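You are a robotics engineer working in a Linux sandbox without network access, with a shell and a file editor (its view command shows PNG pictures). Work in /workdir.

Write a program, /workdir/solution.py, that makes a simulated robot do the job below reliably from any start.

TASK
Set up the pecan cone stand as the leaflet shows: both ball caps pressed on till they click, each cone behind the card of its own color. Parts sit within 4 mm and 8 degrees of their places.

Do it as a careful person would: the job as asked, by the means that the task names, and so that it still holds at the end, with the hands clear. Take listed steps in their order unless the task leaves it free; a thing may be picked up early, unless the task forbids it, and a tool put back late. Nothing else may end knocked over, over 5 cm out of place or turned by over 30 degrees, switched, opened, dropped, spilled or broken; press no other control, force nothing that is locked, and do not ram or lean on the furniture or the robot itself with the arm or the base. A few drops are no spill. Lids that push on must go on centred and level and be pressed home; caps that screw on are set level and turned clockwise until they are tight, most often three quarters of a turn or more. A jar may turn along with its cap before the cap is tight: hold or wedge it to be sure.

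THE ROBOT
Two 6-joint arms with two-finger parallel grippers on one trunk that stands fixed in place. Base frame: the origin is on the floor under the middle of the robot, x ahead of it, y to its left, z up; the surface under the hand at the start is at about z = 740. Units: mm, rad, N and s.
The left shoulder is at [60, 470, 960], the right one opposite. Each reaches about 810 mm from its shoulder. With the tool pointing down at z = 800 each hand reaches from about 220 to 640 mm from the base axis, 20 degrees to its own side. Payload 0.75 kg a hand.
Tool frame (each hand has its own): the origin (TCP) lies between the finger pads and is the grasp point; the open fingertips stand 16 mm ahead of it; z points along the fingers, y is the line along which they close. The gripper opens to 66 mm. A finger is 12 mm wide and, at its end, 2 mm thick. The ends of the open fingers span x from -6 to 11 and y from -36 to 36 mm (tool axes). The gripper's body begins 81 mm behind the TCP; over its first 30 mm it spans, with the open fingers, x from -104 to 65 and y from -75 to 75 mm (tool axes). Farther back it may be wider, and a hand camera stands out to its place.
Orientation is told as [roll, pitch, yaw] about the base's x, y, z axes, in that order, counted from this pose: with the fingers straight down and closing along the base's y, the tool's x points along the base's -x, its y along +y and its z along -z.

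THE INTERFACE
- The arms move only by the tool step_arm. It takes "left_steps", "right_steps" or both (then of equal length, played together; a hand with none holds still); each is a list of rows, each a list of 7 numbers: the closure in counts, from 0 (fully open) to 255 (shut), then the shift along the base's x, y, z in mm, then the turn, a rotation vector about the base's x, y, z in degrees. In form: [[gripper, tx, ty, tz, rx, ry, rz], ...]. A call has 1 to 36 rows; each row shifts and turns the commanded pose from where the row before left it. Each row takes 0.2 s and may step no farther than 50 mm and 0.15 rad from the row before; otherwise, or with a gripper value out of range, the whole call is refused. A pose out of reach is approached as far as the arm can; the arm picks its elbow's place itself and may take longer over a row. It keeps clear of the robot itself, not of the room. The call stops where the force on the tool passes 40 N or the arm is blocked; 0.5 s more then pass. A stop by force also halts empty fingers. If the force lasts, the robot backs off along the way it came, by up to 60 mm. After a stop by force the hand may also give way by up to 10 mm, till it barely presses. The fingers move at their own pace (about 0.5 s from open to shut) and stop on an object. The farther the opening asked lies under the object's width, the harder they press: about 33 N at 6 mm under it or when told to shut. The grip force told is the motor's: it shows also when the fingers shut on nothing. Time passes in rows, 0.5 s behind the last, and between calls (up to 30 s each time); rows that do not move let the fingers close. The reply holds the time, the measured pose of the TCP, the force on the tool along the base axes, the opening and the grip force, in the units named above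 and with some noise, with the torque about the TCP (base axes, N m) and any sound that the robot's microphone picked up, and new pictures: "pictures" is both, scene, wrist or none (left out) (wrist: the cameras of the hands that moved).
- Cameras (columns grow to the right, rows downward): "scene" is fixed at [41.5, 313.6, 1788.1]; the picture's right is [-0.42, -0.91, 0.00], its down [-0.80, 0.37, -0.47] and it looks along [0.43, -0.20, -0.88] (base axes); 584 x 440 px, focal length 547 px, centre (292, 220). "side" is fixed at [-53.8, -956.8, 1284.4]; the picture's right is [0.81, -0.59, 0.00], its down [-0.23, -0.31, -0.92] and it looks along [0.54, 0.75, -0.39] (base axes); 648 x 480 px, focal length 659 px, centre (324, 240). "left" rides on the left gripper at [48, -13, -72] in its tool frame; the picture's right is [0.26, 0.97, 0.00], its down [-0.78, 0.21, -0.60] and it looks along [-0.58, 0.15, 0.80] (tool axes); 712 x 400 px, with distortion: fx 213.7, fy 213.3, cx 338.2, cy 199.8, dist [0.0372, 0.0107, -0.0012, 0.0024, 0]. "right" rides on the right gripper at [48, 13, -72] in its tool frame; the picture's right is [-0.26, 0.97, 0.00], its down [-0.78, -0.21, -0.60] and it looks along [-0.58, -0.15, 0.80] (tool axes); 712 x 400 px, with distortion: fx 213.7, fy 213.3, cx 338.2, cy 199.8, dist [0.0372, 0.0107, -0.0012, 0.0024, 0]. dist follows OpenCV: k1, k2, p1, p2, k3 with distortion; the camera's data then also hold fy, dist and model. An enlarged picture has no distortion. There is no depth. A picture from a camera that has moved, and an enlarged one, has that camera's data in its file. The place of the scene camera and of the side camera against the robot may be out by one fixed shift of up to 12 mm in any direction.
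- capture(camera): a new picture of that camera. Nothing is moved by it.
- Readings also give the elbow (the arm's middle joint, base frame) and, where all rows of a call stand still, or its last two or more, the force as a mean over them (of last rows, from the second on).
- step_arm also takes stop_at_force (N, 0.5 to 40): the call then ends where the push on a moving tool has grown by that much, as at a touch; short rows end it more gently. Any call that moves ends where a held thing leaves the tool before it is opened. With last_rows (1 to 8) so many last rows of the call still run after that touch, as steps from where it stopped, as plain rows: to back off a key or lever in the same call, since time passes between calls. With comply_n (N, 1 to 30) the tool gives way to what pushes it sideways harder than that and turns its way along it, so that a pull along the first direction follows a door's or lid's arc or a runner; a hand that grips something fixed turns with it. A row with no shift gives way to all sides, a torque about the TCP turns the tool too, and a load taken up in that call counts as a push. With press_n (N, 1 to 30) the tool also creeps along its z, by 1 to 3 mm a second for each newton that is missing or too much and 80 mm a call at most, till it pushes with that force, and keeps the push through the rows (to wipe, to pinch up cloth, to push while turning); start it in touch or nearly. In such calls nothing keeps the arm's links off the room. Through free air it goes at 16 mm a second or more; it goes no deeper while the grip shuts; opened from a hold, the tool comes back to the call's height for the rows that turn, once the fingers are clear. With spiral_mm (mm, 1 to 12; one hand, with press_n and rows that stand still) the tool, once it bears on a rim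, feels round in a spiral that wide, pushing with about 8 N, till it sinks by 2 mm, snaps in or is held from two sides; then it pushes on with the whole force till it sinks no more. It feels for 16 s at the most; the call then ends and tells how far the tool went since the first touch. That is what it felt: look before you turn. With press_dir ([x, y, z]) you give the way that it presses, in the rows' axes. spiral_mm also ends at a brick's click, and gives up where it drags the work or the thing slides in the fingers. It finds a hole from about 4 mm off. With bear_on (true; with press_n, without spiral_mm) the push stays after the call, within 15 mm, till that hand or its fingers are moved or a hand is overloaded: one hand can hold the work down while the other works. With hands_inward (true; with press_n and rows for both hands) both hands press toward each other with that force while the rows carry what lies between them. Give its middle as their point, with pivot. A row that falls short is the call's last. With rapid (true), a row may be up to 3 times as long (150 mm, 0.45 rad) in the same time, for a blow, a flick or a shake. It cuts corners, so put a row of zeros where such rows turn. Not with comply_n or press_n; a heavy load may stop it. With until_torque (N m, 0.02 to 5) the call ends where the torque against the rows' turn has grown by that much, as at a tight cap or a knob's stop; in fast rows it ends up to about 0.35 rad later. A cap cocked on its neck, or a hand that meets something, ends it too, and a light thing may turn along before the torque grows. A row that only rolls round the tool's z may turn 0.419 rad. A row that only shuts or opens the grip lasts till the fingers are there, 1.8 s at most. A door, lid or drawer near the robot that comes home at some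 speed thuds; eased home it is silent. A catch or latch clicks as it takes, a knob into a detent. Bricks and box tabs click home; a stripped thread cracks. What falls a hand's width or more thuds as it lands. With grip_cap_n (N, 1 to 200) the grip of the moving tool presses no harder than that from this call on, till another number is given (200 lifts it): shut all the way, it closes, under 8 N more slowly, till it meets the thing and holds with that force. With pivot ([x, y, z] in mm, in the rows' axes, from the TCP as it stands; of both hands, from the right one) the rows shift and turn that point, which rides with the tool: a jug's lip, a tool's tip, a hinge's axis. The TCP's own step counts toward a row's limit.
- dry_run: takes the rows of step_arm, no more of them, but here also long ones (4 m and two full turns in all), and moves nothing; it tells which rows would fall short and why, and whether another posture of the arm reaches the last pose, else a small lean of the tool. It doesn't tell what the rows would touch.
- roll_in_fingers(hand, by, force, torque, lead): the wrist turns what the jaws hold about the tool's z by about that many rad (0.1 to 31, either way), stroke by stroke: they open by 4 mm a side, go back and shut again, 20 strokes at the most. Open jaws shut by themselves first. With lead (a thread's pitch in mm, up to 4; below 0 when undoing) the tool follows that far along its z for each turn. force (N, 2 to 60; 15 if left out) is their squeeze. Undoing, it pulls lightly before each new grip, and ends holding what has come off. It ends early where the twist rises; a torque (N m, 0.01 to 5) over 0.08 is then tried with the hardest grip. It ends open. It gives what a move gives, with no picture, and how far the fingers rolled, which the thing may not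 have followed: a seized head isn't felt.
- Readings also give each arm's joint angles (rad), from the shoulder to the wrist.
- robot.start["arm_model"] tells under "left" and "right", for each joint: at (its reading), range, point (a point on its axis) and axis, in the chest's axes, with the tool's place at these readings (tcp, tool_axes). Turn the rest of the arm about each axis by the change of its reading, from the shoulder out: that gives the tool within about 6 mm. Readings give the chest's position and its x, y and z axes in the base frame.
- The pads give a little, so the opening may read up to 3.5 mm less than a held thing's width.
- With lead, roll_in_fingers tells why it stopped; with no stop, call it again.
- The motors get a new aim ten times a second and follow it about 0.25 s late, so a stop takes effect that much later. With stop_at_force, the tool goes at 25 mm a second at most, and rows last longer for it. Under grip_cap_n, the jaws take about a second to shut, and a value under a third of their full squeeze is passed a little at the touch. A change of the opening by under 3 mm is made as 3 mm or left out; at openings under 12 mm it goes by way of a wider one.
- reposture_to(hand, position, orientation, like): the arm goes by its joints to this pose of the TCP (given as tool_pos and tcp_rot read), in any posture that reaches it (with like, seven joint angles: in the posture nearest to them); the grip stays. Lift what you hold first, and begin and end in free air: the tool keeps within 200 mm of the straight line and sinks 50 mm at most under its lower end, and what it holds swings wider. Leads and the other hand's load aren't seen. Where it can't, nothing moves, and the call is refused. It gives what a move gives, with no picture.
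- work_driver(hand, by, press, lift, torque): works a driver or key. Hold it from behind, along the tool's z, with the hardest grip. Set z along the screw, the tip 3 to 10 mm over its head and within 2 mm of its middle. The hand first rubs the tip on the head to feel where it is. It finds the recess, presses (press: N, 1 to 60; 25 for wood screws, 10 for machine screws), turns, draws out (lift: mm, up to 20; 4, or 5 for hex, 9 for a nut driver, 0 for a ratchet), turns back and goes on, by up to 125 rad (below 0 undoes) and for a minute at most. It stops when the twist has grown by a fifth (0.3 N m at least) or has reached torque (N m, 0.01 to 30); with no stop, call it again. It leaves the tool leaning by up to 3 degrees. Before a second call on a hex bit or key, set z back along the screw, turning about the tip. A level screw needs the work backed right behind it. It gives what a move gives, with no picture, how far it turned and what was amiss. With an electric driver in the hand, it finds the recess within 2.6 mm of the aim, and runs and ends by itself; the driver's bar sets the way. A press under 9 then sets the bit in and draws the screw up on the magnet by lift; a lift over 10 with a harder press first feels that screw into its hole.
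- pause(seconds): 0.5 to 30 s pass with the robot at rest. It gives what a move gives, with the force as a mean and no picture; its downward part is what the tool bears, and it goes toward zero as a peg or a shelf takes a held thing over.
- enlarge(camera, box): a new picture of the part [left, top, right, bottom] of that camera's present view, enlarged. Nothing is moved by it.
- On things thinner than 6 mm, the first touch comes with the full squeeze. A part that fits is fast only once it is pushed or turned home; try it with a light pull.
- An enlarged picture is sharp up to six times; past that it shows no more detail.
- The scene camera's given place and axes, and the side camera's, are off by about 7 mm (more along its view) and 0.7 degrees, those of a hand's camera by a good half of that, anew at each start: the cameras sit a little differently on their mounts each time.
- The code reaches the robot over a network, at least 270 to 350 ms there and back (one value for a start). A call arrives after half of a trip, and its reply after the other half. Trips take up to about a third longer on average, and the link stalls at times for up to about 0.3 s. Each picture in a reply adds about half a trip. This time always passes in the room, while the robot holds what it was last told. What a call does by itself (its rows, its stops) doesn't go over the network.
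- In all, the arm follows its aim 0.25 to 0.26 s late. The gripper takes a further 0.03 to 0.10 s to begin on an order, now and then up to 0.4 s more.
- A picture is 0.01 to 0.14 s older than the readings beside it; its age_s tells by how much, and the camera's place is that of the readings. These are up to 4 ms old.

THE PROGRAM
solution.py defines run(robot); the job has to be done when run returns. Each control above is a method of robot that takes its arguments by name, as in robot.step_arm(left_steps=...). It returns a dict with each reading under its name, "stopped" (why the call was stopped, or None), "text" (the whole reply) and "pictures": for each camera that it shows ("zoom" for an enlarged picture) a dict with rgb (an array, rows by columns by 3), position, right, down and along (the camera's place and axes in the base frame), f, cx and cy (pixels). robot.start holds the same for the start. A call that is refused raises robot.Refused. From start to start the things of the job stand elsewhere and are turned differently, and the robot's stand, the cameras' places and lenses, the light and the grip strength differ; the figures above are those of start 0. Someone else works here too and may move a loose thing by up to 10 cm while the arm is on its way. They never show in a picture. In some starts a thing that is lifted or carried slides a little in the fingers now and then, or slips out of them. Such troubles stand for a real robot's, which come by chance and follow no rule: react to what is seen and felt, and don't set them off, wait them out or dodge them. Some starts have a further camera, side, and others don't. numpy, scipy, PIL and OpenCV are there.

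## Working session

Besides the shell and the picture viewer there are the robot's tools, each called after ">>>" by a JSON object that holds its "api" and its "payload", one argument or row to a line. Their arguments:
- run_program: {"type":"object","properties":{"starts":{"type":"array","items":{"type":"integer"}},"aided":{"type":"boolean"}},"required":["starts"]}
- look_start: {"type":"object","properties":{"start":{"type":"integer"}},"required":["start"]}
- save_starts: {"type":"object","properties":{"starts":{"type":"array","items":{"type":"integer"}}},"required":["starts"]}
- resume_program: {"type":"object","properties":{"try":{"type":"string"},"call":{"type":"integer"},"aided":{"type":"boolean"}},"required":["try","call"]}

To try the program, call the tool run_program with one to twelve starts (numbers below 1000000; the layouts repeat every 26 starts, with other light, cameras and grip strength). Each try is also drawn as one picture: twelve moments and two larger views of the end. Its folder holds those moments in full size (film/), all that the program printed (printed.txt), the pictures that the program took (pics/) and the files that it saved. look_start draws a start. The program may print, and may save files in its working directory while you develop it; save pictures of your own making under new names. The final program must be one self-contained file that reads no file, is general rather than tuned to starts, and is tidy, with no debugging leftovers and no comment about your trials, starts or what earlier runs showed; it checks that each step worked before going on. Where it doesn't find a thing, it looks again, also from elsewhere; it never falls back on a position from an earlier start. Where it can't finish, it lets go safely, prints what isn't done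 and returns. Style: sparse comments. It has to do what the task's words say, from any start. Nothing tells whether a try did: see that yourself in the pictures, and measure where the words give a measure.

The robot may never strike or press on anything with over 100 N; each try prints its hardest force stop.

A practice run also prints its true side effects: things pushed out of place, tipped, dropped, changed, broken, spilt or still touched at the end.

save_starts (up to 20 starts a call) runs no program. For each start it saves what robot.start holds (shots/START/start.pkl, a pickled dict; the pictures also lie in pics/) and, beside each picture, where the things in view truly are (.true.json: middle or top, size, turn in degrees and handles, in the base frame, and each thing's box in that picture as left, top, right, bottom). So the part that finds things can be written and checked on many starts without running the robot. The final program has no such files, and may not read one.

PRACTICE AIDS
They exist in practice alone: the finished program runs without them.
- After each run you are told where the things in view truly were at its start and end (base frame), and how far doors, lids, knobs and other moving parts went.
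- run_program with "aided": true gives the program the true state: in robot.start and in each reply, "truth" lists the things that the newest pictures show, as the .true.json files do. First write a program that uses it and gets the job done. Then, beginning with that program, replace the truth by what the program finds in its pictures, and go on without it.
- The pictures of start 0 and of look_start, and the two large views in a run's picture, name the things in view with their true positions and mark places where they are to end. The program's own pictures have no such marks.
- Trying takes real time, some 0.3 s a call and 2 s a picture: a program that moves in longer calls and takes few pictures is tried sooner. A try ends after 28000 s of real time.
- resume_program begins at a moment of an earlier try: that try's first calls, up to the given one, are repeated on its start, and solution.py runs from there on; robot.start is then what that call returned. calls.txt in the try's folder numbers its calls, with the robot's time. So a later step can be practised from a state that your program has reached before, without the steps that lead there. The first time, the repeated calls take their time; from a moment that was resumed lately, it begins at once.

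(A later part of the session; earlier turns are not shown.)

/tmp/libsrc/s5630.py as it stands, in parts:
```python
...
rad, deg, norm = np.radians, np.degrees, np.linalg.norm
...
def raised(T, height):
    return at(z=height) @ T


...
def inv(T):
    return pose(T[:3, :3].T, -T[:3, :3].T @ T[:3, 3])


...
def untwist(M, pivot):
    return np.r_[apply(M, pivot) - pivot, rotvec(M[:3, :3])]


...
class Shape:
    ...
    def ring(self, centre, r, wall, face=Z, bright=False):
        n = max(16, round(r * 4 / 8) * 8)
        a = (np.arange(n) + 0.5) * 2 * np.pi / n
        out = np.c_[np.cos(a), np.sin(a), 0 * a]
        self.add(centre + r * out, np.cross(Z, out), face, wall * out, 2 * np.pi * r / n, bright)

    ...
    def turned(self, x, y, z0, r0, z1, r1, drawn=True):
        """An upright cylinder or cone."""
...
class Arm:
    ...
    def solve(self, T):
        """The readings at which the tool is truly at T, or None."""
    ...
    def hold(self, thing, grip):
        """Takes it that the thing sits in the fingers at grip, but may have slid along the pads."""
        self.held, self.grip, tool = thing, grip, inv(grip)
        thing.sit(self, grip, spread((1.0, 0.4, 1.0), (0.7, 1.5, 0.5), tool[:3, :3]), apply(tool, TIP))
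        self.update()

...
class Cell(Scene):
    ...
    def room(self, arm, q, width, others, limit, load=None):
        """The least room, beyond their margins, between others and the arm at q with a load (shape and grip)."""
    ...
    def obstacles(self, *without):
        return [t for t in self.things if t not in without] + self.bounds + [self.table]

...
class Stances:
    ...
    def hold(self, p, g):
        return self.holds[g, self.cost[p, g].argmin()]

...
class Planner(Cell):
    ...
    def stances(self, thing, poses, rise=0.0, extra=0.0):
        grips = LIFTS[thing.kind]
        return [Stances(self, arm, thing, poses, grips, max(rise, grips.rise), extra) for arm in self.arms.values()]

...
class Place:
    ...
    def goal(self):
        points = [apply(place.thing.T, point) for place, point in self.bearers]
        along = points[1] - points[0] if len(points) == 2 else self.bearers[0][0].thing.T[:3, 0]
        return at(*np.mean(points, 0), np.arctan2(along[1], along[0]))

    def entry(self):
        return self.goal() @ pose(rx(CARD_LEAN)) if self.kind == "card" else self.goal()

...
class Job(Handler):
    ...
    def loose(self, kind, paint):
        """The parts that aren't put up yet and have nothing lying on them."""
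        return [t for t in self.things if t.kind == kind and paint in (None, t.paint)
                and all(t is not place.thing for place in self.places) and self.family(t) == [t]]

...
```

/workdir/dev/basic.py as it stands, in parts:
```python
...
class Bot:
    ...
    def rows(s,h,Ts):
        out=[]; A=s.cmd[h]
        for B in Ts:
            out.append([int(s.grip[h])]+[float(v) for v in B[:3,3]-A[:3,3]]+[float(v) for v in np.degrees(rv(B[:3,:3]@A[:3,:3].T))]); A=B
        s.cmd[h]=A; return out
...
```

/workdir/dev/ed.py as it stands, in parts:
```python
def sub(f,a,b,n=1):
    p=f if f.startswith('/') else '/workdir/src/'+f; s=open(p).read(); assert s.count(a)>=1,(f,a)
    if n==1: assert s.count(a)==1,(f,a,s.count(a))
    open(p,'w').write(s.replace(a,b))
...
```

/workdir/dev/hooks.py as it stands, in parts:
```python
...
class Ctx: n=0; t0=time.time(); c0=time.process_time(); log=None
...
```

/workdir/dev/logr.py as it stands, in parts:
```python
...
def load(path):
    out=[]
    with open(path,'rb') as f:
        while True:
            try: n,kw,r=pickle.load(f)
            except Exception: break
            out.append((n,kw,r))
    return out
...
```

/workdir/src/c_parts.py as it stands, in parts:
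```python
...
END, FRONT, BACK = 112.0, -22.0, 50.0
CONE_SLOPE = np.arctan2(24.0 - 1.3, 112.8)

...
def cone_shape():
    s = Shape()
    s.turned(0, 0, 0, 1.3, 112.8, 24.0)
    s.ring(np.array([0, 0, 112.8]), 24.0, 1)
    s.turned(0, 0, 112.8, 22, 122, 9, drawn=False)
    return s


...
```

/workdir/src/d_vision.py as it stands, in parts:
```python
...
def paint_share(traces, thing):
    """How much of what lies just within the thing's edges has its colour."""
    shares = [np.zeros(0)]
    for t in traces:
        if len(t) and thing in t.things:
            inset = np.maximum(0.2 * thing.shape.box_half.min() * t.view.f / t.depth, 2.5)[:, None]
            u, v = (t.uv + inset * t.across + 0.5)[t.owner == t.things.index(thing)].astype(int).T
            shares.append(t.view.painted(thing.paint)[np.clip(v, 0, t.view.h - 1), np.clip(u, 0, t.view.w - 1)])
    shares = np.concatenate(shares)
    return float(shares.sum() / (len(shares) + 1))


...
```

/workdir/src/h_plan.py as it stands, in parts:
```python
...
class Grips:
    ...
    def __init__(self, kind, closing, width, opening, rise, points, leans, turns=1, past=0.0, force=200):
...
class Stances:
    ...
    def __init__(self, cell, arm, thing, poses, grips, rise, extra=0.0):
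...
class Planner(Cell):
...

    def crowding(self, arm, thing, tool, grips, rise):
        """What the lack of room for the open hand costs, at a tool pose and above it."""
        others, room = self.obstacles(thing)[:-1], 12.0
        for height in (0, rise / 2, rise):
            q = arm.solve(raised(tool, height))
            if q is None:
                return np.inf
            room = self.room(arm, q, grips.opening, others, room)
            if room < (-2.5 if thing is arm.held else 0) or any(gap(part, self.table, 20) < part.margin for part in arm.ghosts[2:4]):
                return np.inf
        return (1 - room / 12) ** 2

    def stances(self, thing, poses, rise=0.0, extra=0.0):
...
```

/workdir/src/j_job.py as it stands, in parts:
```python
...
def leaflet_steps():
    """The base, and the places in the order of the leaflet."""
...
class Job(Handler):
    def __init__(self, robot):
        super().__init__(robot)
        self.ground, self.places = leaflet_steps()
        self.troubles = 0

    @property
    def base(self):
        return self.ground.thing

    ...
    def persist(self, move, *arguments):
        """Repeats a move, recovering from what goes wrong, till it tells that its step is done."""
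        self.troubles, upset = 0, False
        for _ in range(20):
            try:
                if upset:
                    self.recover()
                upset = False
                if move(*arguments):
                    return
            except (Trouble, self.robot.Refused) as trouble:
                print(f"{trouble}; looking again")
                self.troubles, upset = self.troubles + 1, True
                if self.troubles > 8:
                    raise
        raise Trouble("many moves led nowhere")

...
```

```bash
cd /workdir && cat dev/t4.py dev/hooks.py dev/mk.py dev/dry.py dev/fake.py dev/replay.py dev/ed.py dev/logr.py dev/viz.py dev/off.py; ls runs
```

```text
import hooks,os,traceback
from hooks import say
def run(robot):
    robot=hooks.install(globals(),robot); hooks.trace(globals())
    cfg={}; exec(open('/workdir/dev/cfg.py').read(),cfg)
    try:
        if robot.start['time_s']>0: job=hooks.restore()
        else:
            job=Job(robot); job.survey(); job.look_about(); say('lost',[str(g[0]) for g in job.lost],'edge',job.edge); hooks.checkpoint(job,'survey')
        def move(f,*a):
            r=f(*a); hooks.checkpoint(job,a[0].name if a else 'base'); return r
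        if not job.places[0].thing: job.persist(move,job.bring_base)
        for place in job.places:
            if place.name==cfg['STOP']: break
            if not place.thing: job.persist(move,job.fill,place)
        for arm in job.arms.values(): job.park(arm)
    except Exception: say(traceback.format_exc()); print(traceback.format_exc()[-200:])
"""development hooks: logging, overlays, checkpoints"""
import pickle,time,os,cv2,numpy as np
from logr import Log
from viz import draw,sheet
class Ctx: n=0; t0=time.time(); c0=time.process_time(); log=None
def wire(im,v,things,col,s=1):
    for t in things:
        for c in t.shape.corners:
            uv,d=v.project(c@t.T[:3,:3].T+t.T[:3,3])
            if d.min()>3:
                h=cv2.convexHull(((uv+.5)*s-.5).astype(np.float32))[:,0]; cv2.polylines(im,[np.round(h*16).astype(np.int32)],True,col,1,cv2.LINE_AA,4)
def say(*a):
    with open('dev.txt','a') as f: print(f'[{Ctx.log.n if Ctx.log else 0}]',*a,file=f)
def install(G,robot):
    Ctx.log=robot=Log(robot); np.set_printoptions(precision=2,suppress=True,linewidth=200)
    Scene,Trace=G['Scene'],G['Trace']; fit=Scene.fit
    def fit2(self,views,focus):
        Ctx.n+=1; T0={t:t.T.copy() for t in focus}; t0=time.process_time()
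        out=fit(self,views,focus); ims=[]
        for v in views:
            ims.append(draw([Trace(v,self.things,most=900)],1))
        os.makedirs('looks',exist_ok=True); sheet(ims,f'looks/{Ctx.n:03d}.jpg',len(ims))
        msg=[]
        for t,q in zip(focus,out):
            xi=G['untwist'](t.T@G['inv'](T0[t]),T0[t][:3,3]); msg.append(f'{t} {q:.2f} d{xi[:3].round(1)} {np.degrees(xi[3:]).round(1)}')
        say(f'look{Ctx.n}',','.join(f"{v.camera}{G['support']([Trace(v,self.things)]):.2f}" for v in views),' | '.join(msg),*[f'{n[0]}b{a.bias[:3].round(1)}{np.degrees(np.linalg.norm(a.bias[3:])):.2f}' for n,a in self.arms.items() if any(v.camera==n for v in views)],f'{time.process_time()-t0:.1f}s')
        return out
    Scene.fit=fit2
    return robot

class P(pickle.Pickler):
    def persistent_id(s,o):
        G=Ctx.G
        if o is Ctx.log: return ('robot',)
        if isinstance(o,type) and G.get(o.__name__) is o and o.__module__==G['Thing'].__module__: return ('class',o.__name__)
        if isinstance(o,G['Shape']):
            for k,v in G['SHAPES'].items():
                if v is o: return ('shape',k)
class U(pickle.Unpickler):
    def persistent_load(s,p): return Ctx.log if p[0]=='robot' else Ctx.G[p[1]] if p[0]=='class' else Ctx.G['SHAPES'][p[1]]
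def checkpoint(job,what=''):
    os.makedirs('ck',exist_ok=True); lenses=job.lenses
    for l in lenses.values():
        for a in ('rgb','smooth','distances','paints'): l.__dict__.pop(a,None)
    with open(f'ck/{Ctx.log.n}.pkl','wb') as f: P(f).dump(job)
    r=Ctx.log.lastmove; np.save(f'ck/{Ctx.log.n}.npy',np.r_[r['left_tool_pos'],r['right_tool_pos'],r['left_tcp_rot'],r['right_tcp_rot'],r['time_s']/300])
    say('CHECKPOINT',what,f'wall {time.time()-Ctx.t0:.0f}s')
def restore(path=None):
    import glob
    if path is None:
        r=Ctx.log.start; sig=np.r_[r['left_tool_pos'],r['right_tool_pos'],r['left_tcp_rot'],r['right_tcp_rot'],r['time_s']/300]
        d,path=min((np.linalg.norm(np.load(f)-sig),f[:-3]+'pkl') for f in glob.glob('/workdir/runs/*/ck/*.npy')); say('resume',path,d)
    Ctx.log.n=int(os.path.basename(path)[:-4])
    with open(path,'rb') as f: job=U(f).load()
    if '/022_' in path:
        for a in job.arms.values(): a.trail=np.zeros((2,6))
    G=Ctx.G
    if not hasattr(job,'lost'):
        job.lost=[]; job.troubles=0
        for t in job.things: t.rests=G['RESTS'].get(t.kind,[(np.eye(4),360)])
        for a in job.arms.values(): a.least_width=0; a.snapped=False
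    return job
def trace(G):
    """log the skills"""
    Ctx.G=G; Job,Arm=G['Job'],G['Arm']
    def wrap(cls,name,before=None,after=None):
        f=getattr(cls,name)
        def g(self,*a,**k):
            if before: say(name,before(self,*a,**k))
            r=f(self,*a,**k)
            if after: say(name,after(self,r,*a,**k))
            return r
        setattr(cls,name,g)
    lean=lambda T:f'{np.degrees(np.arccos(-T[2,2])):.0f}'
    wrap(Job,'grasp',lambda s,arm,t,h,*a:f'{arm.name} {t} at {t.T[:3,3].round(0)} lean {lean(t.T@h)}')
    wrap(Job,'recover',lambda s:'...',lambda s,r:f'lost {[str(g[0]) for g in s.lost]}')
    wrap(Job,'review',None,lambda s,r,*a:f'{[(str(t),t.middle.round(0).tolist(),t in s.things) for t in r]}')
    wrap(G['Place'],'holds',None,lambda s,r,t,*a:f'{r} {s.name} off {(G["apply"](G["inv"](s.goal()),t.middle)-t.shape.middle).round(1)} tilt {np.degrees(G["tilt_of"](t.T)):.1f}')
    def tr(self,*a): say('TROUBLE',*a); Exception.__init__(self,*a)
    G['Trouble'].__init__=tr
    wrap(Job,'lay',lambda s,arm,T:f'{T[:3,3].round(0)}')
    wrap(Job,'put_up',lambda s,arm,p:f'{arm.name} {p.name}')
    wrap(Job,'slide',lambda s,t,way:f'{t} {len(way)} to {way[-1][:2,3].round(0)} {np.degrees(G["yaw_of"](way[-1])):.0f}')
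    wrap(Arm,'set_fingers',None,lambda s,r,w,*a:f'{w} -> {s.width}')
    wrap(Arm,'push',None,lambda s,r,*f:f'{f} at {s.T[:3,3].round(1)} F {Ctx.log.last[s.name+"_contact_force"]} w {s.width} {"SNAP" if s.snapped else ""}')
    wrap(Arm,'move',None,lambda s,r,*p,**k:f'miss {s.miss(p[-1],[G["TIP"]])[0].round(1)} {np.degrees(G["rotvec"](p[-1][:3,:3]@s.T[:3,:3].T)).round(1)} z {s.T[2,3]:.1f} F {Ctx.log.last[s.name+"_contact_force"]}')
    wrap(Arm,'descend',None,lambda s,r,T,g:f'miss {s.miss(T,[G["TIP"]])[0].round(1)} {np.degrees(G["rotvec"](T[:3,:3]@s.T[:3,:3].T)).round(1)} z {s.T[2,3]:.1f} way {s.way.round(1)}')
"""mk.py [test file] : builds solution.py from src (+ a development tail)"""
import glob,sys
src=''.join(open(f).read() for f in sorted(glob.glob('/workdir/src/[a-z]_*.py')))
if len(sys.argv)>1: src+='\n\nimport sys; sys.path.insert(0,"/workdir/dev")\n'+open(sys.argv[1]).read()
compile(src,'solution.py','exec'); open('/workdir/solution.py','w').write(src); print(len(src.splitlines()),'lines')
"""dry.py layouts.. : the whole job on the kinematic fake"""
import sys,time,traceback; sys.path.insert(0,'/workdir/dev')
from lib import *; from off import *; from viz import sheet
import fake
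class Dry(Job):
    def look(s,cameras,P,focus): s.pics+=len(cameras); return [1]*len(focus)
    def survey(s): pass
    def snap(s,*a): s.pics+=1
    def fit(s,v,focus): return [1]*len(focus)
    def review(s,*a): return []
    def look_about(s): pass
    def recover(s): raise RuntimeError(traceback.format_exc())
    def shut_on(s,arm,thing,hold,grips):
        s.robot.stop[arm.name]=grips.width; super().shut_on(arm,thing,hold,grips)
    def note(s,m): s.log.append(m)
    def grasp(s,arm,thing,hold,grips,*a):
        s.note(f'{arm.name[0].upper()}:{thing.kind}{deg(np.arccos(-(thing.T@hold)[2,2])):.0f}'); super().grasp(arm,thing,hold,grips,*a)
    def lay(s,arm,T): s.note(f'lay({T[0,3]:.0f},{T[1,3]:.0f},{T[2,3]-TABLE:.0f})'); super().lay(arm,T)
    def hand_over(s,*a): s.note('hand'); super().hand_over(*a)
    def swing(s,*a): s.note('swing'); super().swing(*a)
    def slide(s,thing,way):
        s.ims.append(top(s,f'{s.n} slide',[Thing(thing.kind,T=T) for T in way[1::2]])); super().slide(thing,way); s.note(f'slid({thing.T[0,3]:.0f},{thing.T[1,3]:.0f},{deg(yaw_of(thing.T)):.0f})')
    def put_up(s,arm,place):
        r=super().put_up(arm,place); s.note(f'>{deg(np.arccos(-arm.T[2,2])):.0f}'); return r
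    def route(s,arm,goal,apart):
        r=super().route(arm,goal,apart)
        if r is None and apart<5:
            load=arm.held and (arm.held.shape,arm.grip); others=s.obstacles(arm.held)+s.other(arm).bodies
            for nm,q in (('from',arm.q),('to',goal)):
                print(nm,arm.name,q.round(2),forward(arm.side,q)[:3,3].round(0),[(o.kind,o.middle.round(0),round(x,1)) for o in others for x in [s.room(arm,q,arm.width,[o],25,load)] if x<20])
        return r
def _push(s,*f): s.snapped=True
Arm.push=_push
_gw=grown_way
def grown_way(*a):
    t=time.time(); r=_gw(*a); c.note(f'[rrt {r and len(r)} {time.time()-t:.0f}s]'); return r
ims=[]
for n in map(int,sys.argv[1:]):
    t0=time.time(); c=scene(globals(),n,Dry); c.log=[]; c.ims=[]; c.n=n; c.pics=0
    try:
        for a in c.arms.values(): c.park(a)
        c.assemble(); res='ok'
    except Trouble as e: res='TROUBLE '+str(e)
    except Exception: res=traceback.format_exc()
    print(n,res,f'{time.time()-t0:.0f}s calls {c.robot.n} rows {c.robot.rows} pics {c.pics}\n  ',' '.join(c.log),flush=True); ims+=c.ims+[top(c,f'{n} end')]
sheet(ims,f'/tmp/dry{sys.argv[1]}.png',4)
"""a robot without physics or pictures, for trying the planner"""
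import pickle,numpy as np
class Fake:
    class Refused(Exception): pass
    def __init__(s,G,start):
        s.G=G; s.start=pickle.load(open(f'/workdir/shots/{start}/start.pkl','rb')); s.r={k:v for k,v in s.start.items() if k!='pictures'}; s.aim={}; s.q={}; s.rows=0; s.n=0; s.stop={'left':0,'right':0}
        s.r.update(stopped=None,text='heard: snap')
    def put(s,h):
        G=s.G; side=G['SIDES'][h]; q=G['inverse'](side,s.aim[h]); q0=s.q.get(h,q); a=q
        for _ in range(3):
            sag=(G['levers'](side,q)*G['SAG']).sum(1); F=G['FRICTION']+G['FRICTION_GROWTH']*abs(sag); q=np.clip(q0,a-sag-F,a-sag+F)
        s.q[h]=q; T=G['forward'](side,q)
        s.r[h+'_tool_pos']=T[:3,3].copy(); s.r[h+'_tcp_rot']=G['Rotation'].from_matrix(T[:3,:3]@G['DOWN']).as_euler('xyz'); s.n+=1
        return dict(s.r)
    def reposture_to(s,hand,position,orientation):
        G=s.G; s.aim[hand]=G['pose'](G['Rotation'].from_euler('xyz',orientation).as_matrix()@G['DOWN'],position); return s.put(hand)
    def step_arm(s,left_steps=None,right_steps=None,**kw):
        G=s.G; h='left' if left_steps else 'right'
        if h not in s.aim: s.reposture_to(h,s.r[h+'_tool_pos'],s.r[h+'_tcp_rot'])
        for x in left_steps or right_steps:
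            T=s.aim[h]; s.aim[h]=G['pose'](G['rot'](np.radians(x[4:]))@T[:3,:3],T[:3,3]+x[1:4]); s.rows+=1; s.r[h+'_gripper_width']=66-x[0]*.2588 if x[0]<255 else s.stop[h]; s.put(h); s.n-=1
        return s.put(h)
"""feeds a logged try back to the program"""
from logr import load,pic
class Replay:
    class Refused(Exception): pass
    def __init__(s,run,first=0):
        s.L=load(f'/workdir/runs/{run}/log.pkl'); s.start=s.get(0); s.n=first; s.i=first
    def get(s,i):
        r=dict(s.L[i][2]); r['pictures']={k:pic(p) for k,p in r['pictures'].items()}; return r
    def __getattr__(s,name):
        def call(**kw):
            s.i+=1; s.n+=1
            if s.i>=len(s.L) or s.L[s.i][0]!=name: raise StopIteration(f'call {s.i} {name}')
            s.last=s.get(s.i); return s.last
        return call
def sub(f,a,b,n=1):
    p=f if f.startswith('/') else '/workdir/src/'+f; s=open(p).read(); assert s.count(a)>=1,(f,a)
    if n==1: assert s.count(a)==1,(f,a,s.count(a))
    open(p,'w').write(s.replace(a,b))
def cut(f,a,b,new):
    """replaces from the text a up to (not including) the text b"""
    p=f if f.startswith('/') else '/workdir/src/'+f; s=open(p).read(); assert s.count(a)==1,(f,a,s.count(a)); i=s.index(a); j=s.index(b,i+1) if b else len(s)
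    open(p,'w').write(s[:i]+new+s[j:])
import pickle,time,numpy as np,cv2
class Log:
    """wraps the robot and records each call"""
    def __init__(s,robot,name='log.pkl'):
        s.r=robot; s.f=open(name,'wb'); s.Refused=robot.Refused; s.start=robot.start; s.n=0; s.lastmove=s.last=robot.start; s.put('start',{},robot.start)
    def put(s,name,kw,r,note=None):
        r=dict(r); pics={}
        for c,p in (r.get('pictures') or {}).items():
            p=dict(p); p['png']=cv2.imencode('.png',p.pop('rgb'))[1]; pics[c]=p
        r['pictures']=pics
        pickle.dump((name,kw,r),s.f); s.f.flush()
    def note(s,**kw):
        pickle.dump(('note',kw,{}),s.f); s.f.flush()
    def __getattr__(s,name):
        def call(**kw):
            r=getattr(s.r,name)(**kw); s.n+=1; s.put(name,kw,r); s.last=r
            if 'left_tool_pos' in r: s.lastmove=r
            odd=[l for l in r.get('text','').split('\n') if l and not l.startswith(('time_s','left_','right_','chest','left j','right j'))]
            if name!='enlarge' and (odd or r.get('stopped')):
                with open('dev.txt','a') as f: print(f'[{s.n}] !!',r.get('stopped'),odd,file=f)
            return r
        return call
def load(path):
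    out=[]
    with open(path,'rb') as f:
        while True:
            try: n,kw,r=pickle.load(f)
            except Exception: break
            out.append((n,kw,r))
    return out
def pic(p):
    p=dict(p); p['rgb']=cv2.imdecode(p['png'],1); return p
import numpy as np, cv2
from PIL import Image
def draw(traces,s=2,meas=True):
    v=traces[0].view
    im=cv2.resize(v.rgb,None,fx=s,fy=s,interpolation=cv2.INTER_CUBIC)
    for t in traces:
        if not len(t): continue
        t.update(); o,c=t.measure(2)
        for p,oo,cc in zip(t.uv,o,c):
            col=(0,255,0) if (abs(oo)<1.3 and cc>0) else (255,0,255)
            cv2.circle(im,tuple(int(round(x*16)) for x in (p+.5)*s-.5),int(16*(1.0 if s<1.5 else 1.3)),col,-1,cv2.LINE_AA,4)
    return im
def sheet(ims,out,cols=2):
    w=max(i.shape[1] for i in ims);h=max(i.shape[0] for i in ims); rows=(len(ims)+cols-1)//cols
    W=np.zeros((h*rows,w*cols,3),np.uint8)
    for i,im in enumerate(ims):
        W[h*(i//cols):h*(i//cols)+im.shape[0],w*(i%cols):w*(i%cols)+im.shape[1]]=im
        cv2.putText(W,str(i),(w*(i%cols)+4,h*(i//cols)+16),0,0.55,(0,255,255),2)
    Image.fromarray(W).save(out)
def plot(curves,w=640,h=170,title=''):
    im=np.full((h,w,3),255,np.uint8); allv=np.concatenate(curves); lo,hi=allv.min(),allv.max(); hi=max(hi,lo+1e-6)
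    Y=lambda v:int(h-10-(v-lo)/(hi-lo)*(h-20)); step=10**np.floor(np.log10((hi-lo)/1.5))
    for g in np.arange(np.ceil(lo/step)*step,hi,step): cv2.line(im,(0,Y(g)),(w,Y(g)),(225,225,225)); cv2.putText(im,'%g'%round(g,6),(0,Y(g)),0,.35,(90,90,90))
    for c,col in zip(curves,((220,0,0),(0,0,220),(0,150,0),(200,130,0))):
        P=np.array([(30+i*(w-40)//max(len(c)-1,1),Y(v)) for i,v in enumerate(c)],np.int32); cv2.polylines(im,[P],False,col,1,cv2.LINE_AA)
        for p in P: cv2.circle(im,tuple(int(x) for x in p),2,col,-1)
    cv2.rectangle(im,(0,0),(w-1,h-1),(0,0,0)); cv2.putText(im,title,(40,14),0,.45,(0,0,0)); return im
"""offline scenes"""
import pickle,cv2,numpy as np
from fake import Fake
def scene(G,n,cls=None):
    S=pickle.load(open('/workdir/dev/scenes.pkl','rb'))[n]; c=(cls or G['Cell'])(Fake(G,n)); c.edge=S['edge']; c.lost=[]
    for k,p,T in S['things']:
        if k=='rack':
            g=G['stocked_rack'](); G['put'](g,T); c.things+=g
        elif k not in('board','post','card'): c.things.append(G['Thing'](k,p,T))
    c.parks={name:c.parking_places(arm)[0] for name,arm in c.arms.items()}
    return c
COL={'red':(220,30,30),'green':(0,160,0),'blue':(30,60,220),'white':(120,120,120),'dark':(60,30,0),None:(190,130,50)}
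def top(c,title='',extra=(),s=.36):
    im=np.full((int(800*s),int(1180*s),3),255,np.uint8); px=lambda P:np.round(np.c_[600-P[:,1],900-P[:,0]]*s*16).astype(np.int32)
    cv2.line(im,*map(tuple,px(np.array([[c.edge,600],[c.edge,-600]]))),(0,0,0),1,cv2.LINE_AA,4)
    for y in (470,-470):
        for r in (521,625): cv2.circle(im,tuple(px(np.array([[60,y]]))[0]),int(r*s*16),(215,215,215),1,cv2.LINE_AA,4)
    for t in list(c.things)+list(extra):
        for k in t.shape.corners:
            cv2.polylines(im,[cv2.convexHull(px(k@t.T[:3,:3].T+t.T[:3,3]))],True,COL[t.paint] if t in c.things else (200,0,200),1,cv2.LINE_AA,4)
        if t.kind=='base': cv2.line(im,*map(tuple,px(np.array([[-90,-72,0],[90,-72,0]])@t.T[:3,:3].T+t.T[:3,3])),(200,0,200),2,cv2.LINE_AA,4)
    cv2.putText(im,title,(im.shape[1]-150,16),0,.5,(0,0,0)); cv2.rectangle(im,(0,0),(im.shape[1]-1,im.shape[0]-1),(0,0,0))
    return im
002_start1
004_start0
005_start0
006_start0
007_start0
008_start0
009_start27
009_start29
009_start30
009_start33
009_start36
009_start38
010_start27
010_start30
011_start0
012_start0
013_start0
014_start0
015_start0
016_start0
017_start0
018_start0
019_start0
020_start0
020_start27
021_start0
022_start0
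022_start27
022_start29
022_start30
023_start0
024_start0
025_start0
026_start0
027_start0
```

```bash
cd /workdir && cat > /tmp/e1.py <<'EOF'
import sys; sys.path.insert(0,'/workdir/dev')
from ed import *
sub('d_vision.py','''            u, v = (t.uv + inset * t.across + 0.5)[t.owner == t.things.index(thing)].astype(int).T
''','''            own = (t.owner == t.things.index(thing)) & ((t.rows[:, 2] < CONE_RIM) | (thing.kind != "cone"))
            u, v = (t.uv + inset * t.across + 0.5)[own].astype(int).T
''')
sub('d_vision.py','return float(shares.sum() / (len(shares) + 1))','return float((shares.sum() + 1) / (len(shares) + 2))')
sub('c_parts.py','CONE_SLOPE = np.arctan2(24.0 - 1.3, 112.8)','CONE_RIM = 112.8\nCONE_SLOPE = np.arctan2(24.0 - 1.3, CONE_RIM)')
sub('c_parts.py','''    s.turned(0, 0, 0, 1.3, 112.8, 24.0)
    s.ring(np.array([0, 0, 112.8]), 24.0, 1)
    s.turned(0, 0, 112.8, 22, 122, 9, drawn=False)''','''    s.turned(0, 0, 0, 1.3, CONE_RIM, 24.0)
    s.ring(np.array([0, 0, CONE_RIM]), 24.0, 1)
    s.turned(0, 0, CONE_RIM, 22, 122, 9, drawn=False)''')
sub('d_vision.py','(t.rows[:, 2] < CONE_RIM)','(t.rows[:, 2] < CONE_RIM - 0.1)')
sub('h_plan.py','''    def crowding(self, arm, thing, tool, grips, rise):
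        """What the lack of room for the open hand costs, at a tool pose and above it."""
''','''    def __init__(self, robot):
        super().__init__(robot)
        # tool poses at which something went wrong in the present step
        self.setbacks = []

    def crowding(self, arm, thing, tool, grips, rise):
        """What the lack of room for the open hand costs at a tool pose and above it, and what a setback there does."""
''')
sub('h_plan.py','''        return (1 - room / 12) ** 2
''','''        again = sum(norm(untwist(tool @ inv(T), T[:3, 3]) * [1, 1, 0.2, 100, 100, 100]) < 14 for T in self.setbacks)
        return (1 - room / 12) ** 2 + 0.8 * again
''')
sub('j_job.py','''        self.ground, self.places = leaflet_steps()
        self.troubles = 0
''','''        self.ground, self.places = leaflet_steps()
        self.troubles = 0
''')
sub('j_job.py','''        self.troubles, upset = 0, False
''','''        self.troubles, self.setbacks, upset = 0, [], False
''')
sub('j_job.py','''                self.troubles, upset = self.troubles + 1, True
''','''                self.troubles, upset = self.troubles + 1, True
                self.setbacks += [arm.T for arm in self.arms.values()]
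''')
sub('/workdir/dev/hooks.py',"    if not hasattr(job,'lost'):","    job.__dict__.setdefault('setbacks',[])\n    if not hasattr(job,'lost'):")
EOF
python3 /tmp/e1.py && python3 dev/mk.py dev/t4.py
```

```text
2233 lines
```

>>> {"api": "resume_program", "payload": {
  "try": "027_start0",
  "call": 564
}}

```text
start 0: the program ran to its end; ended at 1938 s after 246 calls; force stops 0; side effects: none; picture: runs/028_start0/film.png
truly, at the start (base frame, mm): stand base middle [592.0, 70.0, 748.0], turned -85.0 degrees; end board middle [510.0, -123.0, 812.0], turned -86.0 degrees; cone shelf middle [355.0, 70.0, 745.0], turned -90.0 degrees; sign post middle [558.0, -220.0, 788.0], turned -86.0 degrees; end board middle [513.0, -173.0, 812.0], turned -86.0 degrees; cone shelf middle [441.0, 55.0, 745.0], turned -92.0 degrees; sign post middle [474.0, -225.0, 788.0], turned -86.0 degrees; sign board middle [516.0, -409.0, 762.0], turned -164.0 degrees; red pecan cone middle [455.0, 255.0, 753.0], turned -90.0 degrees; red pecan cone middle [615.0, 331.0, 753.0], turned -90.0 degrees; red flavor card middle [524.0, -286.0, 766.0], turned -86.0 degrees; green pecan cone middle [455.0, 331.0, 753.0], turned -90.0 degrees; green pecan cone middle [615.0, 407.0, 753.0], turned -90.0 degrees; green flavor card middle [572.0, -283.0, 766.0], turned -86.0 degrees; blue pecan cone middle [455.0, 407.0, 753.0], turned -90.0 degrees; blue pecan cone middle [615.0, 255.0, 753.0], turned -90.0 degrees
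truly, at the end (base frame, mm): stand base middle [432.0, 31.0, 748.0], turned -5.0 degrees; end board middle [544.0, 36.0, 812.0], turned -5.0 degrees; cone shelf middle [436.0, 81.0, 861.0], turned -5.0 degrees; sign post middle [547.0, 72.0, 908.0], turned -6.0 degrees; end board middle [321.0, 55.0, 812.0], turned -5.0 degrees; cone shelf middle [429.0, 10.0, 833.0], turned -5.0 degrees; sign post middle [324.0, 91.0, 908.0], turned -140.0 degrees; sign board middle [435.0, 81.0, 959.0], turned 175.0 degrees; red pecan cone middle [341.0, 260.0, 753.0], turned 128.0 degrees; red pecan cone middle [362.0, 16.0, 825.0], turned -50.0 degrees; red flavor card middle [521.0, -289.0, 766.0], turned -85.0 degrees; green pecan cone middle [437.0, 82.0, 854.0], turned -72.0 degrees; green pecan cone middle [429.0, 10.0, 826.0], turned -69.0 degrees; green flavor card middle [569.0, -285.0, 766.0], turned -85.0 degrees; blue pecan cone middle [453.0, 414.0, 753.0], turned -88.0 degrees; blue pecan cone middle [497.0, 4.0, 827.0], turned -81.0 degrees
the blue cone isn't where it was; looking again
the blue card can't be got to its place; looking again
the blue card can't be got to its place; looking again
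the blue card can't be got to its place; looking again
the blue card can't be got to its place; looking again
the blue card can't be got to its place; looking again
the blue card can't be got to its place; looking again
the blue card can't be got to its place; looking again
the blue card can't be got to its place; looking again
the blue card can't be got to its place; looking again
,a[0].name if a else 'base'); return r
  File "solution.py", line 2100, in fill
    raise Trouble(f"the {thing} can't be got to its place")
<run_path>.Trouble: the blue card can't be got to its place
```

```bash
cd /workdir && grep -v "descend\|^ \|move miss\|set_fingers" runs/028_start0/dev.txt | cut -c1-220 | head -80
```

```text
[0] resume /workdir/runs/027_start0/ck/564.pkl 10.73691101346698
[564] grasp left blue cone at [551. 256. 741.] lean 29
[567] look1 left0.65 blue cone 0.56 d[-5.6 -3.5  0. ] [ 0.   0.  -0.9] lb[2.5 0.4 2.1]0.96 0.8s
[569] review [('blue cone', [485.0, 237.0, 753.0], True)]
[569] TROUBLE the blue cone isn't where it was
[569] recover ...
[579] review []
[579] recover lost []
[579] grasp left blue cone at [543. 251. 741.] lean 29
[582] look2 left0.87 blue cone 0.91 d[-0.8 -0.5  0. ] [ 0.  -0.   0.3] lb[ 1.5 -0.8  1.3]0.22 0.8s
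[584] review []
[591] put_up left blue front cone
[597] look3 left0.72,scene0.87,side0.71 blue cone 0.94 d[-2.3 -0.2 -0.5] [-0.4  0.3 -0.3] | base 0.74 d[-0.3  0.1  0. ] [-0.  0. -0.] lb[-1.8 -0.5 -0.9]0.20 2.8s
[602] look4 left0.68,scene0.86,side0.69 blue cone 0.92 d[ 0.1  0.1 -0.4] [-0.1 -0.1  0. ] | base 0.73 d[ 0.1 -0.   0. ] [ 0.  -0.  -0.1] lb[-1.4 -0.1 -1.3]0.20 3.1s
[614] look5 left0.75,scene0.87,side0.70 blue cone 0.93 d[ 1.3 -0.3 -2.1] [-0.1 -0.3 -0.2] lb[-0.9 -0.1 -1.8]0.29 1.0s
[614] holds True blue front cone off [ 0.1 -0.4 -0.1] tilt 0.5
[614] CHECKPOINT blue front cone wall 417s
[614] grasp left green cone at [558. 410. 741.] lean 11
[617] look6 left0.91 green cone 0.93 d[-0.8  0.7  0. ] [ 0.  -0.   0.4] lb[0.2 0.8 1.7]0.40 0.2s
[619] review []
[625] lay [562. 404. 741.]
[629] look7 left0.92,scene0.79,side0.75 green cone 0.90 d[-0.4 -3.4 -3.5] [-1.9  4.  -0.4] lb[2.7 0.3 1. ]0.11 2.3s
[639] look8 left0.82 green cone 0.78 d[-3.3  3.2  0. ] [-0.   0.   1.4] lb[ 2.9 -0.5 -0.8]0.36 0.7s
[639] CHECKPOINT green front cone wall 474s
[639] grasp left green cone at [559. 407. 741.] lean 39
[643] look9 left0.76 green cone 0.69 d[-2.5 -0.1  0. ] [-0.  -0.  -0.3] lb[-0.1 -0.7  0.9]0.37 0.8s
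[645] review []
[654] put_up left green front cone
[659] look10 left0.68,scene0.80,side0.75 green cone 0.82 d[ 1.4 -2.3 -1.7] [-0.8 -0.8 -0.4] | base 0.76 d[ 0.  -0.2  0. ] [-0.   0.   0.1] lb[ 0.  -0.7 -0.9]0.64 3.2s
[664] look11 left0.67,scene0.78,side0.78 green cone 0.79 d[-0.1  1.  -0.9] [ 0.5 -0.1  0.4] | base 0.76 d[-0.4 -0.2  0. ] [ 0. -0.  0.] lb[-1.1 -0.1 -1. ]0.25 2.8s
[676] look12 left0.72,scene0.81,side0.79 green cone 0.88 d[ 0.2 -1.3 -1.2] [-1.1  0.1 -0.9] lb[-0.7 -0.5 -1.2]0.21 1.4s
[676] holds True green front cone off [-0.1 -0.7 -0.7] tilt 1.7
[676] CHECKPOINT green front cone wall 562s
[676] grasp left red cone at [558. 334. 741.] lean 11
[680] look13 left0.94 red cone 0.92 d[0.4 0.  0. ] [-0.  -0.   0.3] lb[1.  0.  1.2]0.20 0.2s
[682] review []
[691] lay [580. 338. 741.]
[695] look14 left0.84,scene0.84,side0.72 red cone 0.90 d[ 2.2 -1.5  3.9] [ 0.3  0.1 -0.4] lb[2.6 0.8 0.6]0.13 1.9s
[705] look15 left0.79 red cone 0.86 d[-3.5  3.1  0. ] [ 0.  -0.   1.5] lb[ 2.1 -0.9 -1.9]0.62 1.2s
[705] CHECKPOINT red front cone wall 621s
[705] grasp left red cone at [576. 341. 741.] lean 59
[709] look16 left0.92 red cone 0.84 d[3.  2.6 0. ] [ 0.   0.  -0.6] lb[3.4 0.7 1. ]0.63 0.6s
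[711] review []
[717] put_up left red front cone
[722] look17 left0.64,scene0.80,side0.78 red cone 0.82 d[6.9 2.  2.5] [ 2.2 -4.4 -0.3] | base 0.76 d[-0.5 -0.1  0. ] [ 0.  -0.   0.2] lb[-0.6 -1.3  0.9]0.53 3.6s
[727] look18 left0.66,scene0.83,side0.81 red cone 0.95 d[-0.  -0.5 -0. ] [-0.3  0.2 -0. ] | base 0.75 d[0.2 0.1 0. ] [-0. -0.  0.] lb[-1.1 -0.3 -0.2]0.34 3.7s
[736] look19 left0.69,scene0.83,side0.81 red cone 0.94 d[ 2.7 -0.8 -1.3] [-1.2 -0.  -1.1] lb[-0.7 -0.3 -0.9]0.15 2.2s
[736] holds True red front cone off [-0.1 -0.3 -1.3] tilt 1.4
[736] CHECKPOINT red front cone wall 703s
[736] TROUBLE the blue card can't be got to its place
[736] recover ...
[747] review []
[747] recover lost []
[747] TROUBLE the blue card can't be got to its place
[747] recover ...
[756] review []
[756] recover lost []
[756] TROUBLE the blue card can't be got to its place
[756] recover ...
[765] review []
[765] recover lost []
[765] TROUBLE the blue card can't be got to its place
[765] recover ...
[774] review []
[774] recover lost []
[774] TROUBLE the blue card can't be got to its place
[774] recover ...
[783] review []
[783] recover lost []
[783] TROUBLE the blue card can't be got to its place
[783] recover ...
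[792] review []
[792] recover lost []
[792] TROUBLE the blue card can't be got to its place
[792] recover ...
[801] review []
[801] recover lost []
[801] TROUBLE the blue card can't be got to its place
[801] recover ...
[810] review []
```

View /workdir/runs/028_start0/film.png

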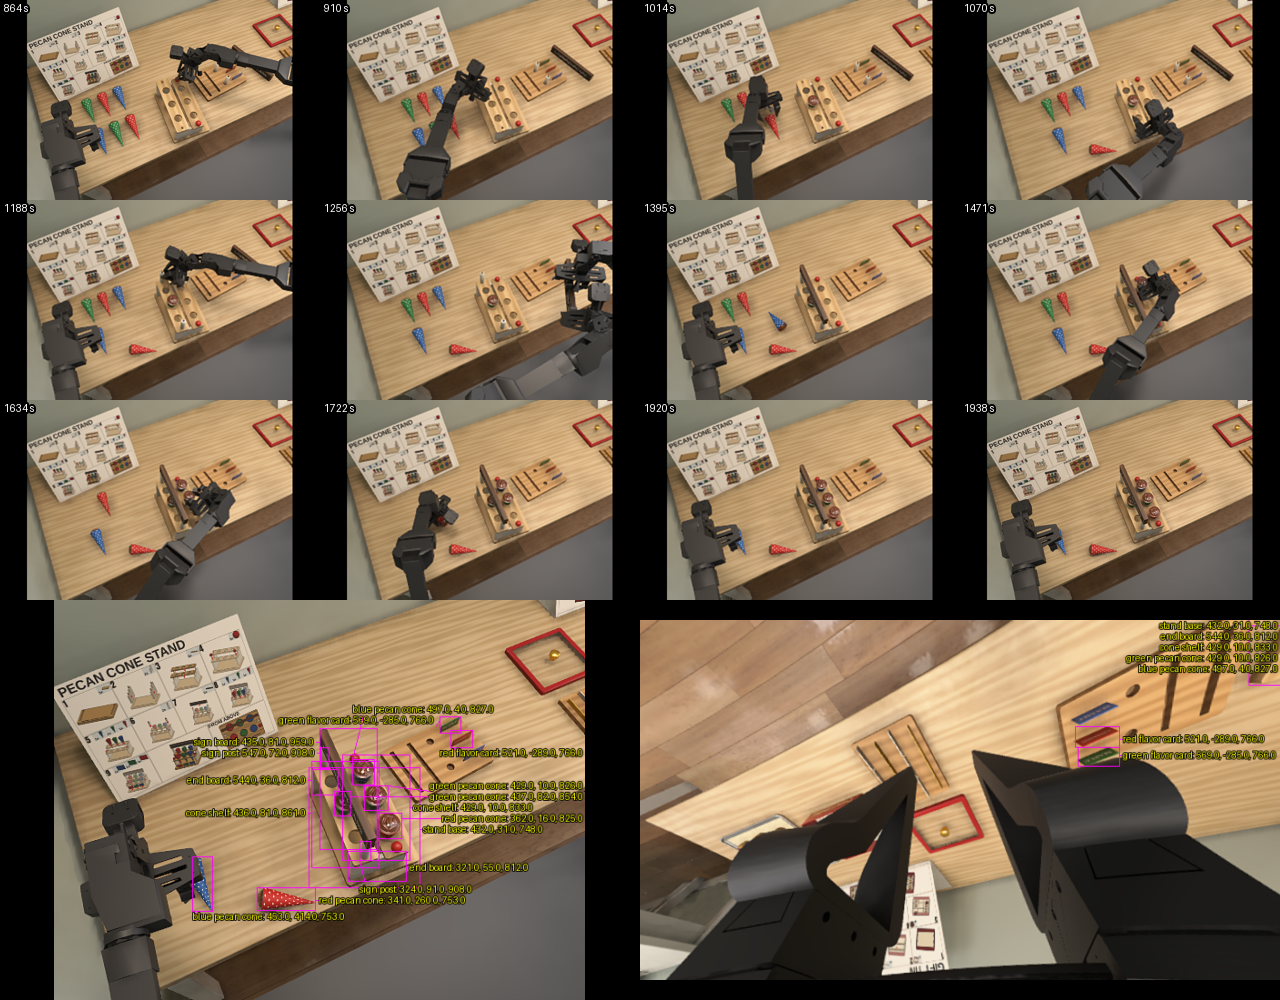

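```bash
cd /workdir && export OMP_NUM_THREADS=1 && cat dev/lib.py && cat > dev/ckload.py <<'EOF'
import sys; sys.path.insert(0,'/workdir/dev')
import hooks,numpy as np
np.set_printoptions(precision=2,suppress=True,linewidth=200)
def ck(G,run,n,robot=None):
    class L: pass
    hooks.Ctx.G=G; hooks.Ctx.log=robot or L()
    import pickle
    class U(hooks.U):
        def find_class(s,m,name): return G[name] if m.startswith('<') else super().find_class(m,name)
    with open(f'/workdir/runs/{run}/ck/{n}.pkl','rb') as f: job=U(f).load()
    job.__dict__.setdefault('setbacks',[])
    return job
EOF
cat > /tmp/c1.py <<'EOF'
import sys; sys.path.insert(0,'/workdir/dev')
from lib import *; from ckload import ck
j=ck(globals(),'028_start0',736)
for place in j.places[-3:]:
    t=j.loose('card',place.paint)[0]; print(place.name,t.T[:3,3],place.goal()[:3,3])
    for nm,T,rise in (('start',t.T,25),('end',place.entry(),25)):
        for st in j.stances(t,[T],rise):
            arm=st.arm; 
            for g in np.argsort(st.best[0])[:4]:
                if st.best[0,g]==np.inf: break
                tool=T@st.hold(0,g); out=[]
                for h in (0,12,25):
                    q=arm.solve(raised(tool,h))
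                    if q is None: out.append(None); continue
                    out.append([(o.kind,round(x,1)) for o in j.obstacles(t)[:-1] for x in [j.room(arm,q,14,[o],12)] if x<4])
                print(nm,arm.name,g,round(st.best[0,g],2),out)
EOF
python3 /tmp/c1.py; grep -n "left the tool\|stopped" runs/028_start0/calls.txt | head; head -3 runs/028_start0/calls.txt | cut -c1-200
```

```text
import glob,os
_src=''.join(open(f).read() for f in sorted(glob.glob('/workdir/src/[a-z]_*.py')))
os.makedirs('/tmp/libsrc',exist_ok=True); _p=f'/tmp/libsrc/s{os.getpid()}.py'; open(_p,'w').write(_src)
exec(compile(_src,_p,'exec'))
np.set_printoptions(precision=2,suppress=True,linewidth=200)
blue card [ 474.31 -290.67  746.  ] [494.21 -44.43 745.84]
start right 6 0.0 [[], [], []]
start right 7 0.0 [[], [], []]
start right 4 0.01 [[], [], []]
start right 5 0.01 [[], [], []]
end right 3 0.28 [[('cone', np.float64(-9.8)), ('cone', np.float64(1.1))], [('cone', np.float64(-3.8))], []]
end right 2 0.28 [[('cone', np.float64(-6.7)), ('cone', np.float64(0.9))], [('cone', np.float64(1.1))], []]
end right 5 0.29 [[('cone', np.float64(-0.1)), ('cone', np.float64(-2.3))], [], []]
end right 4 0.31 [[('cone', np.float64(3.1)), ('cone', np.float64(-2.3))], [], []]
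green card [ 570.   -283.36  746.  ] [426.49 -38.28 745.92]
start right 8 0.02 [[], [], []]
start right 9 0.02 [[], [], []]
start right 6 0.02 [[], [], []]
start right 7 0.03 [[], [], []]
end right 7 0.24 [[('cone', np.float64(-2.4))], [], []]
end right 6 0.24 [[('cone', np.float64(-2.4))], [], []]
end right 4 0.25 [[('cone', np.float64(3.2)), ('cone', np.float64(-1.6))], [], []]
end right 5 0.25 [[('cone', np.float64(0.5)), ('cone', np.float64(-1.6))], [], []]
red card [ 522.17 -287.    746.  ] [358.77 -32.13 746.  ]
start right 6 0.0 [[], [], []]
start right 7 0.0 [[], [], []]
start right 4 0.01 [[], [], []]
start right 5 0.01 [[], [], []]
end left 1 0.59 [[('board', np.float64(3.6)), ('shelf', np.float64(3.0))], [('shelf', np.float64(3.9))], []]
end left 0 0.62 [[('board', np.float64(2.9)), ('shelf', np.float64(3.4))], [], []]
end left 3 0.81 [[('cone', np.float64(2.1))], [], []]
end left 2 0.95 [[('cone', np.float64(2.1))], [], []]
end right 6 0.24 [[('cone', np.float64(-1.6))], [], []]
end right 7 0.24 [[('cone', np.float64(-1.6))], [], []]
end right 4 0.25 [[('cone', np.float64(-0.7))], [], []]
end right 5 0.25 [[('cone', np.float64(-0.7))], [], []]
1 1.3 s reposture_to
2 5.6 s step_arm
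3 6.6 s reposture_to
```

```bash
cd /workdir && export OMP_NUM_THREADS=1 && wc -l runs/02[678]_start0/calls.txt && for n in 348 349 360 377 400 433 500 564; do for r in 026 027 028; do sed -n ${n}p runs/${r}_start0/calls.txt | tr '\n' '|'; done; echo; done; python3 - <<'EOF'
import sys; sys.path.insert(0,'/workdir/dev')
from logr import load
import numpy as np
a=load('/workdir/runs/028_start0/log.pkl')[0][2]; print(a['time_s'],a['left_tool_pos'],a['right_tool_pos'],a['left_gripper_width'])
print(np.load('/workdir/runs/027_start0/ck/564.npy').round(1))
EOF
grep -n "!!" runs/026_start0/dev.txt runs/027_start0/dev.txt | cut -c1-250; grep -v "descend\|^ " runs/026_start0/dev.txt | tail -22 | cut -c1-200;  grep -v "descend\|^ " runs/027_start0/dev.txt | head -16 | cut -c1-200
```

```text
  357 runs/026_start0/calls.txt
  689 runs/027_start0/calls.txt
  810 runs/028_start0/calls.txt
 1856 total
348 864.6 s enlarge|348 864.6 s enlarge|348 864.6 s enlarge|
349 867.7 s step_arm|349 866.7 s step_arm|349 866.7 s step_arm|
360 899.5 s step_arm|360 900.1 s step_arm|
377 934.0 s enlarge|377 934.6 s enlarge|
400 993.8 s step_arm|400 994.3 s step_arm|
433 1064.2 s enlarge|433 1065.3 s enlarge|
500 1209.1 s enlarge|500 1210.4 s enlarge|
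564 1369.6 s enlarge|564 1370.1 s enlarge|
1370.1 [458.6, 227.3, 807.1] [325.3, -520.1, 1060.9] 57.8
[ 4.6420e+02  2.3030e+02  8.0870e+02  3.2410e+02 -5.2070e+02  1.0693e+03
 -1.0000e-01  4.0000e-01  2.0000e-01 -0.0000e+00 -0.0000e+00 -1.0000e-01
  4.6000e+00]
runs/026_start0/dev.txt:20:[314] !! None ['heard: snap']
runs/026_start0/dev.txt:44:[342] !! None ['heard: snap']
runs/026_start0/dev.txt:59:[357] !! stopped in row 6 (left hand): the held thing left the tool; the commanded pose is now the measured one ['stopped in row 6 (left hand): the held thing left the tool; the commanded pose is now the measured one']
[336] look7 right0.80,scene0.82,side0.80 cap 0.62 d[ 0.1 -0.  -0.2] [-0.1  0.  -0. ] | base 0.80 d[0.1 0.1 0. ] [-0.  0.  0.] rb[ 0.3  0.4 -0.4]0.13 2.4s
[338] move miss [0.1 0.1 0.4] [ 0.2 -0.1  0. ] z 866.7 F [-0.9, -0.7, 3.2]
[339] move miss [-1.5 -0.3 -3.3] [-0.2  0.4 -0. ] z 862.3 F [4.2, 4.4, 7.0]
[340] push (4, 4, 4) at [542.9  -1.6 862.2] F [-4.2, -4.7, 4.6] w 22.4 
[341] push (9, 9, 9) at [542.7  -1.6 862.1] F [2.0, 0.8, 10.6] w 22.4 
[342] !! None ['heard: snap']
[342] push (13, 13, 13) at [541.9  -2.  861. ] F [3.0, 1.8, 16.1] w 22.4 
[343] push (0, 0) at [542.   -1.9 861.2] F [-10.4, -10.4, 2.9] w 22.4 
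[344] set_fingers 36 -> 35.5
[345] move miss [ 0.9 -1.   3.2] [ 0.  -0.3 -0.4] z 889.6 F [1.7, 1.0, -4.9]
[348] look8 right0.84,scene0.83,side0.81 cap 0.83 d[0.2 0.  0.4] [0.1 0.1 0. ] rb[ 0.2  0.3 -0.2]0.10 1.0s
[348] CHECKPOINT right ball cap wall 113s
[348] grasp left blue cone at [398. 411. 741.] lean 19
[349] set_fingers 58 -> 58.0
[351] look9 left0.89 blue cone 0.91 d[-1.1 -0.3  0. ] [-0.   0.   0.3] lb[0.1 0.4 0.8]0.38 0.2s
[354] move miss [2.3 0.5 1.5] [ 0.1 -0.4 -0.2] z 767.8 F [-3.8, 0.9, 3.1]
[355] set_fingers 0 -> 41.2
[356] move miss [0.6 0.6 1.9] [-0.1 -0.3 -0.2] z 777.4 F [8.4, -0.7, -5.6]
[357] !! stopped in row 6 (left hand): the held thing left the tool; the commanded pose is now the measured one ['stopped in row 6 (left hand): the held thing left the tool; the commanded pose is now 
[357] Traceback (most recent call last):
<run_path>.Trouble: the left arm was stopped

[0] resume /workdir/runs/026_start0/ck/348.pkl 1.8275759294151144
[348] grasp left blue cone at [398. 411. 741.] lean 19
[349] set_fingers 58 -> 58.0
[351] look1 left0.82 blue cone 0.80 d[-0.9 -0.7  0. ] [ 0.  -0.   0.3] lb[-0.6 -0.  -0.7]0.36 0.2s
[353] review []
[356] move miss [3.6 0.3 1.1] [-0.1 -0.7  0.1] z 768.1 F [-7.2, 1.0, 2.5]
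[357] set_fingers 0 -> 41.4
[358] move miss [ 2.3 -0.2  2.6] [-0.2 -0.7 -0.1] z 777.7 F [3.5, -1.4, -5.5]
[359] move miss [ 0.2 -0.   0.8] [-0.  -0.4 -0.1] z 806.9 F [4.0, 1.0, -5.6]
[359] put_up left blue back cone
[364] look2 left0.80,scene0.90,side0.89 blue cone 0.81 d[ 0.8  0.1 -1.4] [-0.4  0.1 -0. ] | base 0.92 d[ 0.2 -0.1  0. ] [-0.  0. -0.] lb[ 0.4 -0.2 -1. ]0.27 1.1s
[365] move miss [-1.5  0.6 -0.9] [ 0.5 -0.1  0. ] z 939.5 F [1.1, 0.4, 3.9]
[369] look3 left0.61,scene0.90,side0.92 blue cone 0.88 d[ 0.7 -0.3 -1.2] [ 0.1  0.  -0. ] | base 0.77 d[-0.1 -0.   0. ] [-0.  0. -0.] lb[ 0.8 -0.  -2. ]0.30 2.0s
[371] move miss [0.7 0.5 1. ] [ 0.1 -0.   0.3] z 911.9 F [0.5, -0.8, 3.0]
[372] move miss [ 0.6 -0.5 -0.1] [-0.   0.1 -0.1] z 895.0 F [1.7, -0.6, 2.9]
[373] set_fingers 58 -> 57.6
```

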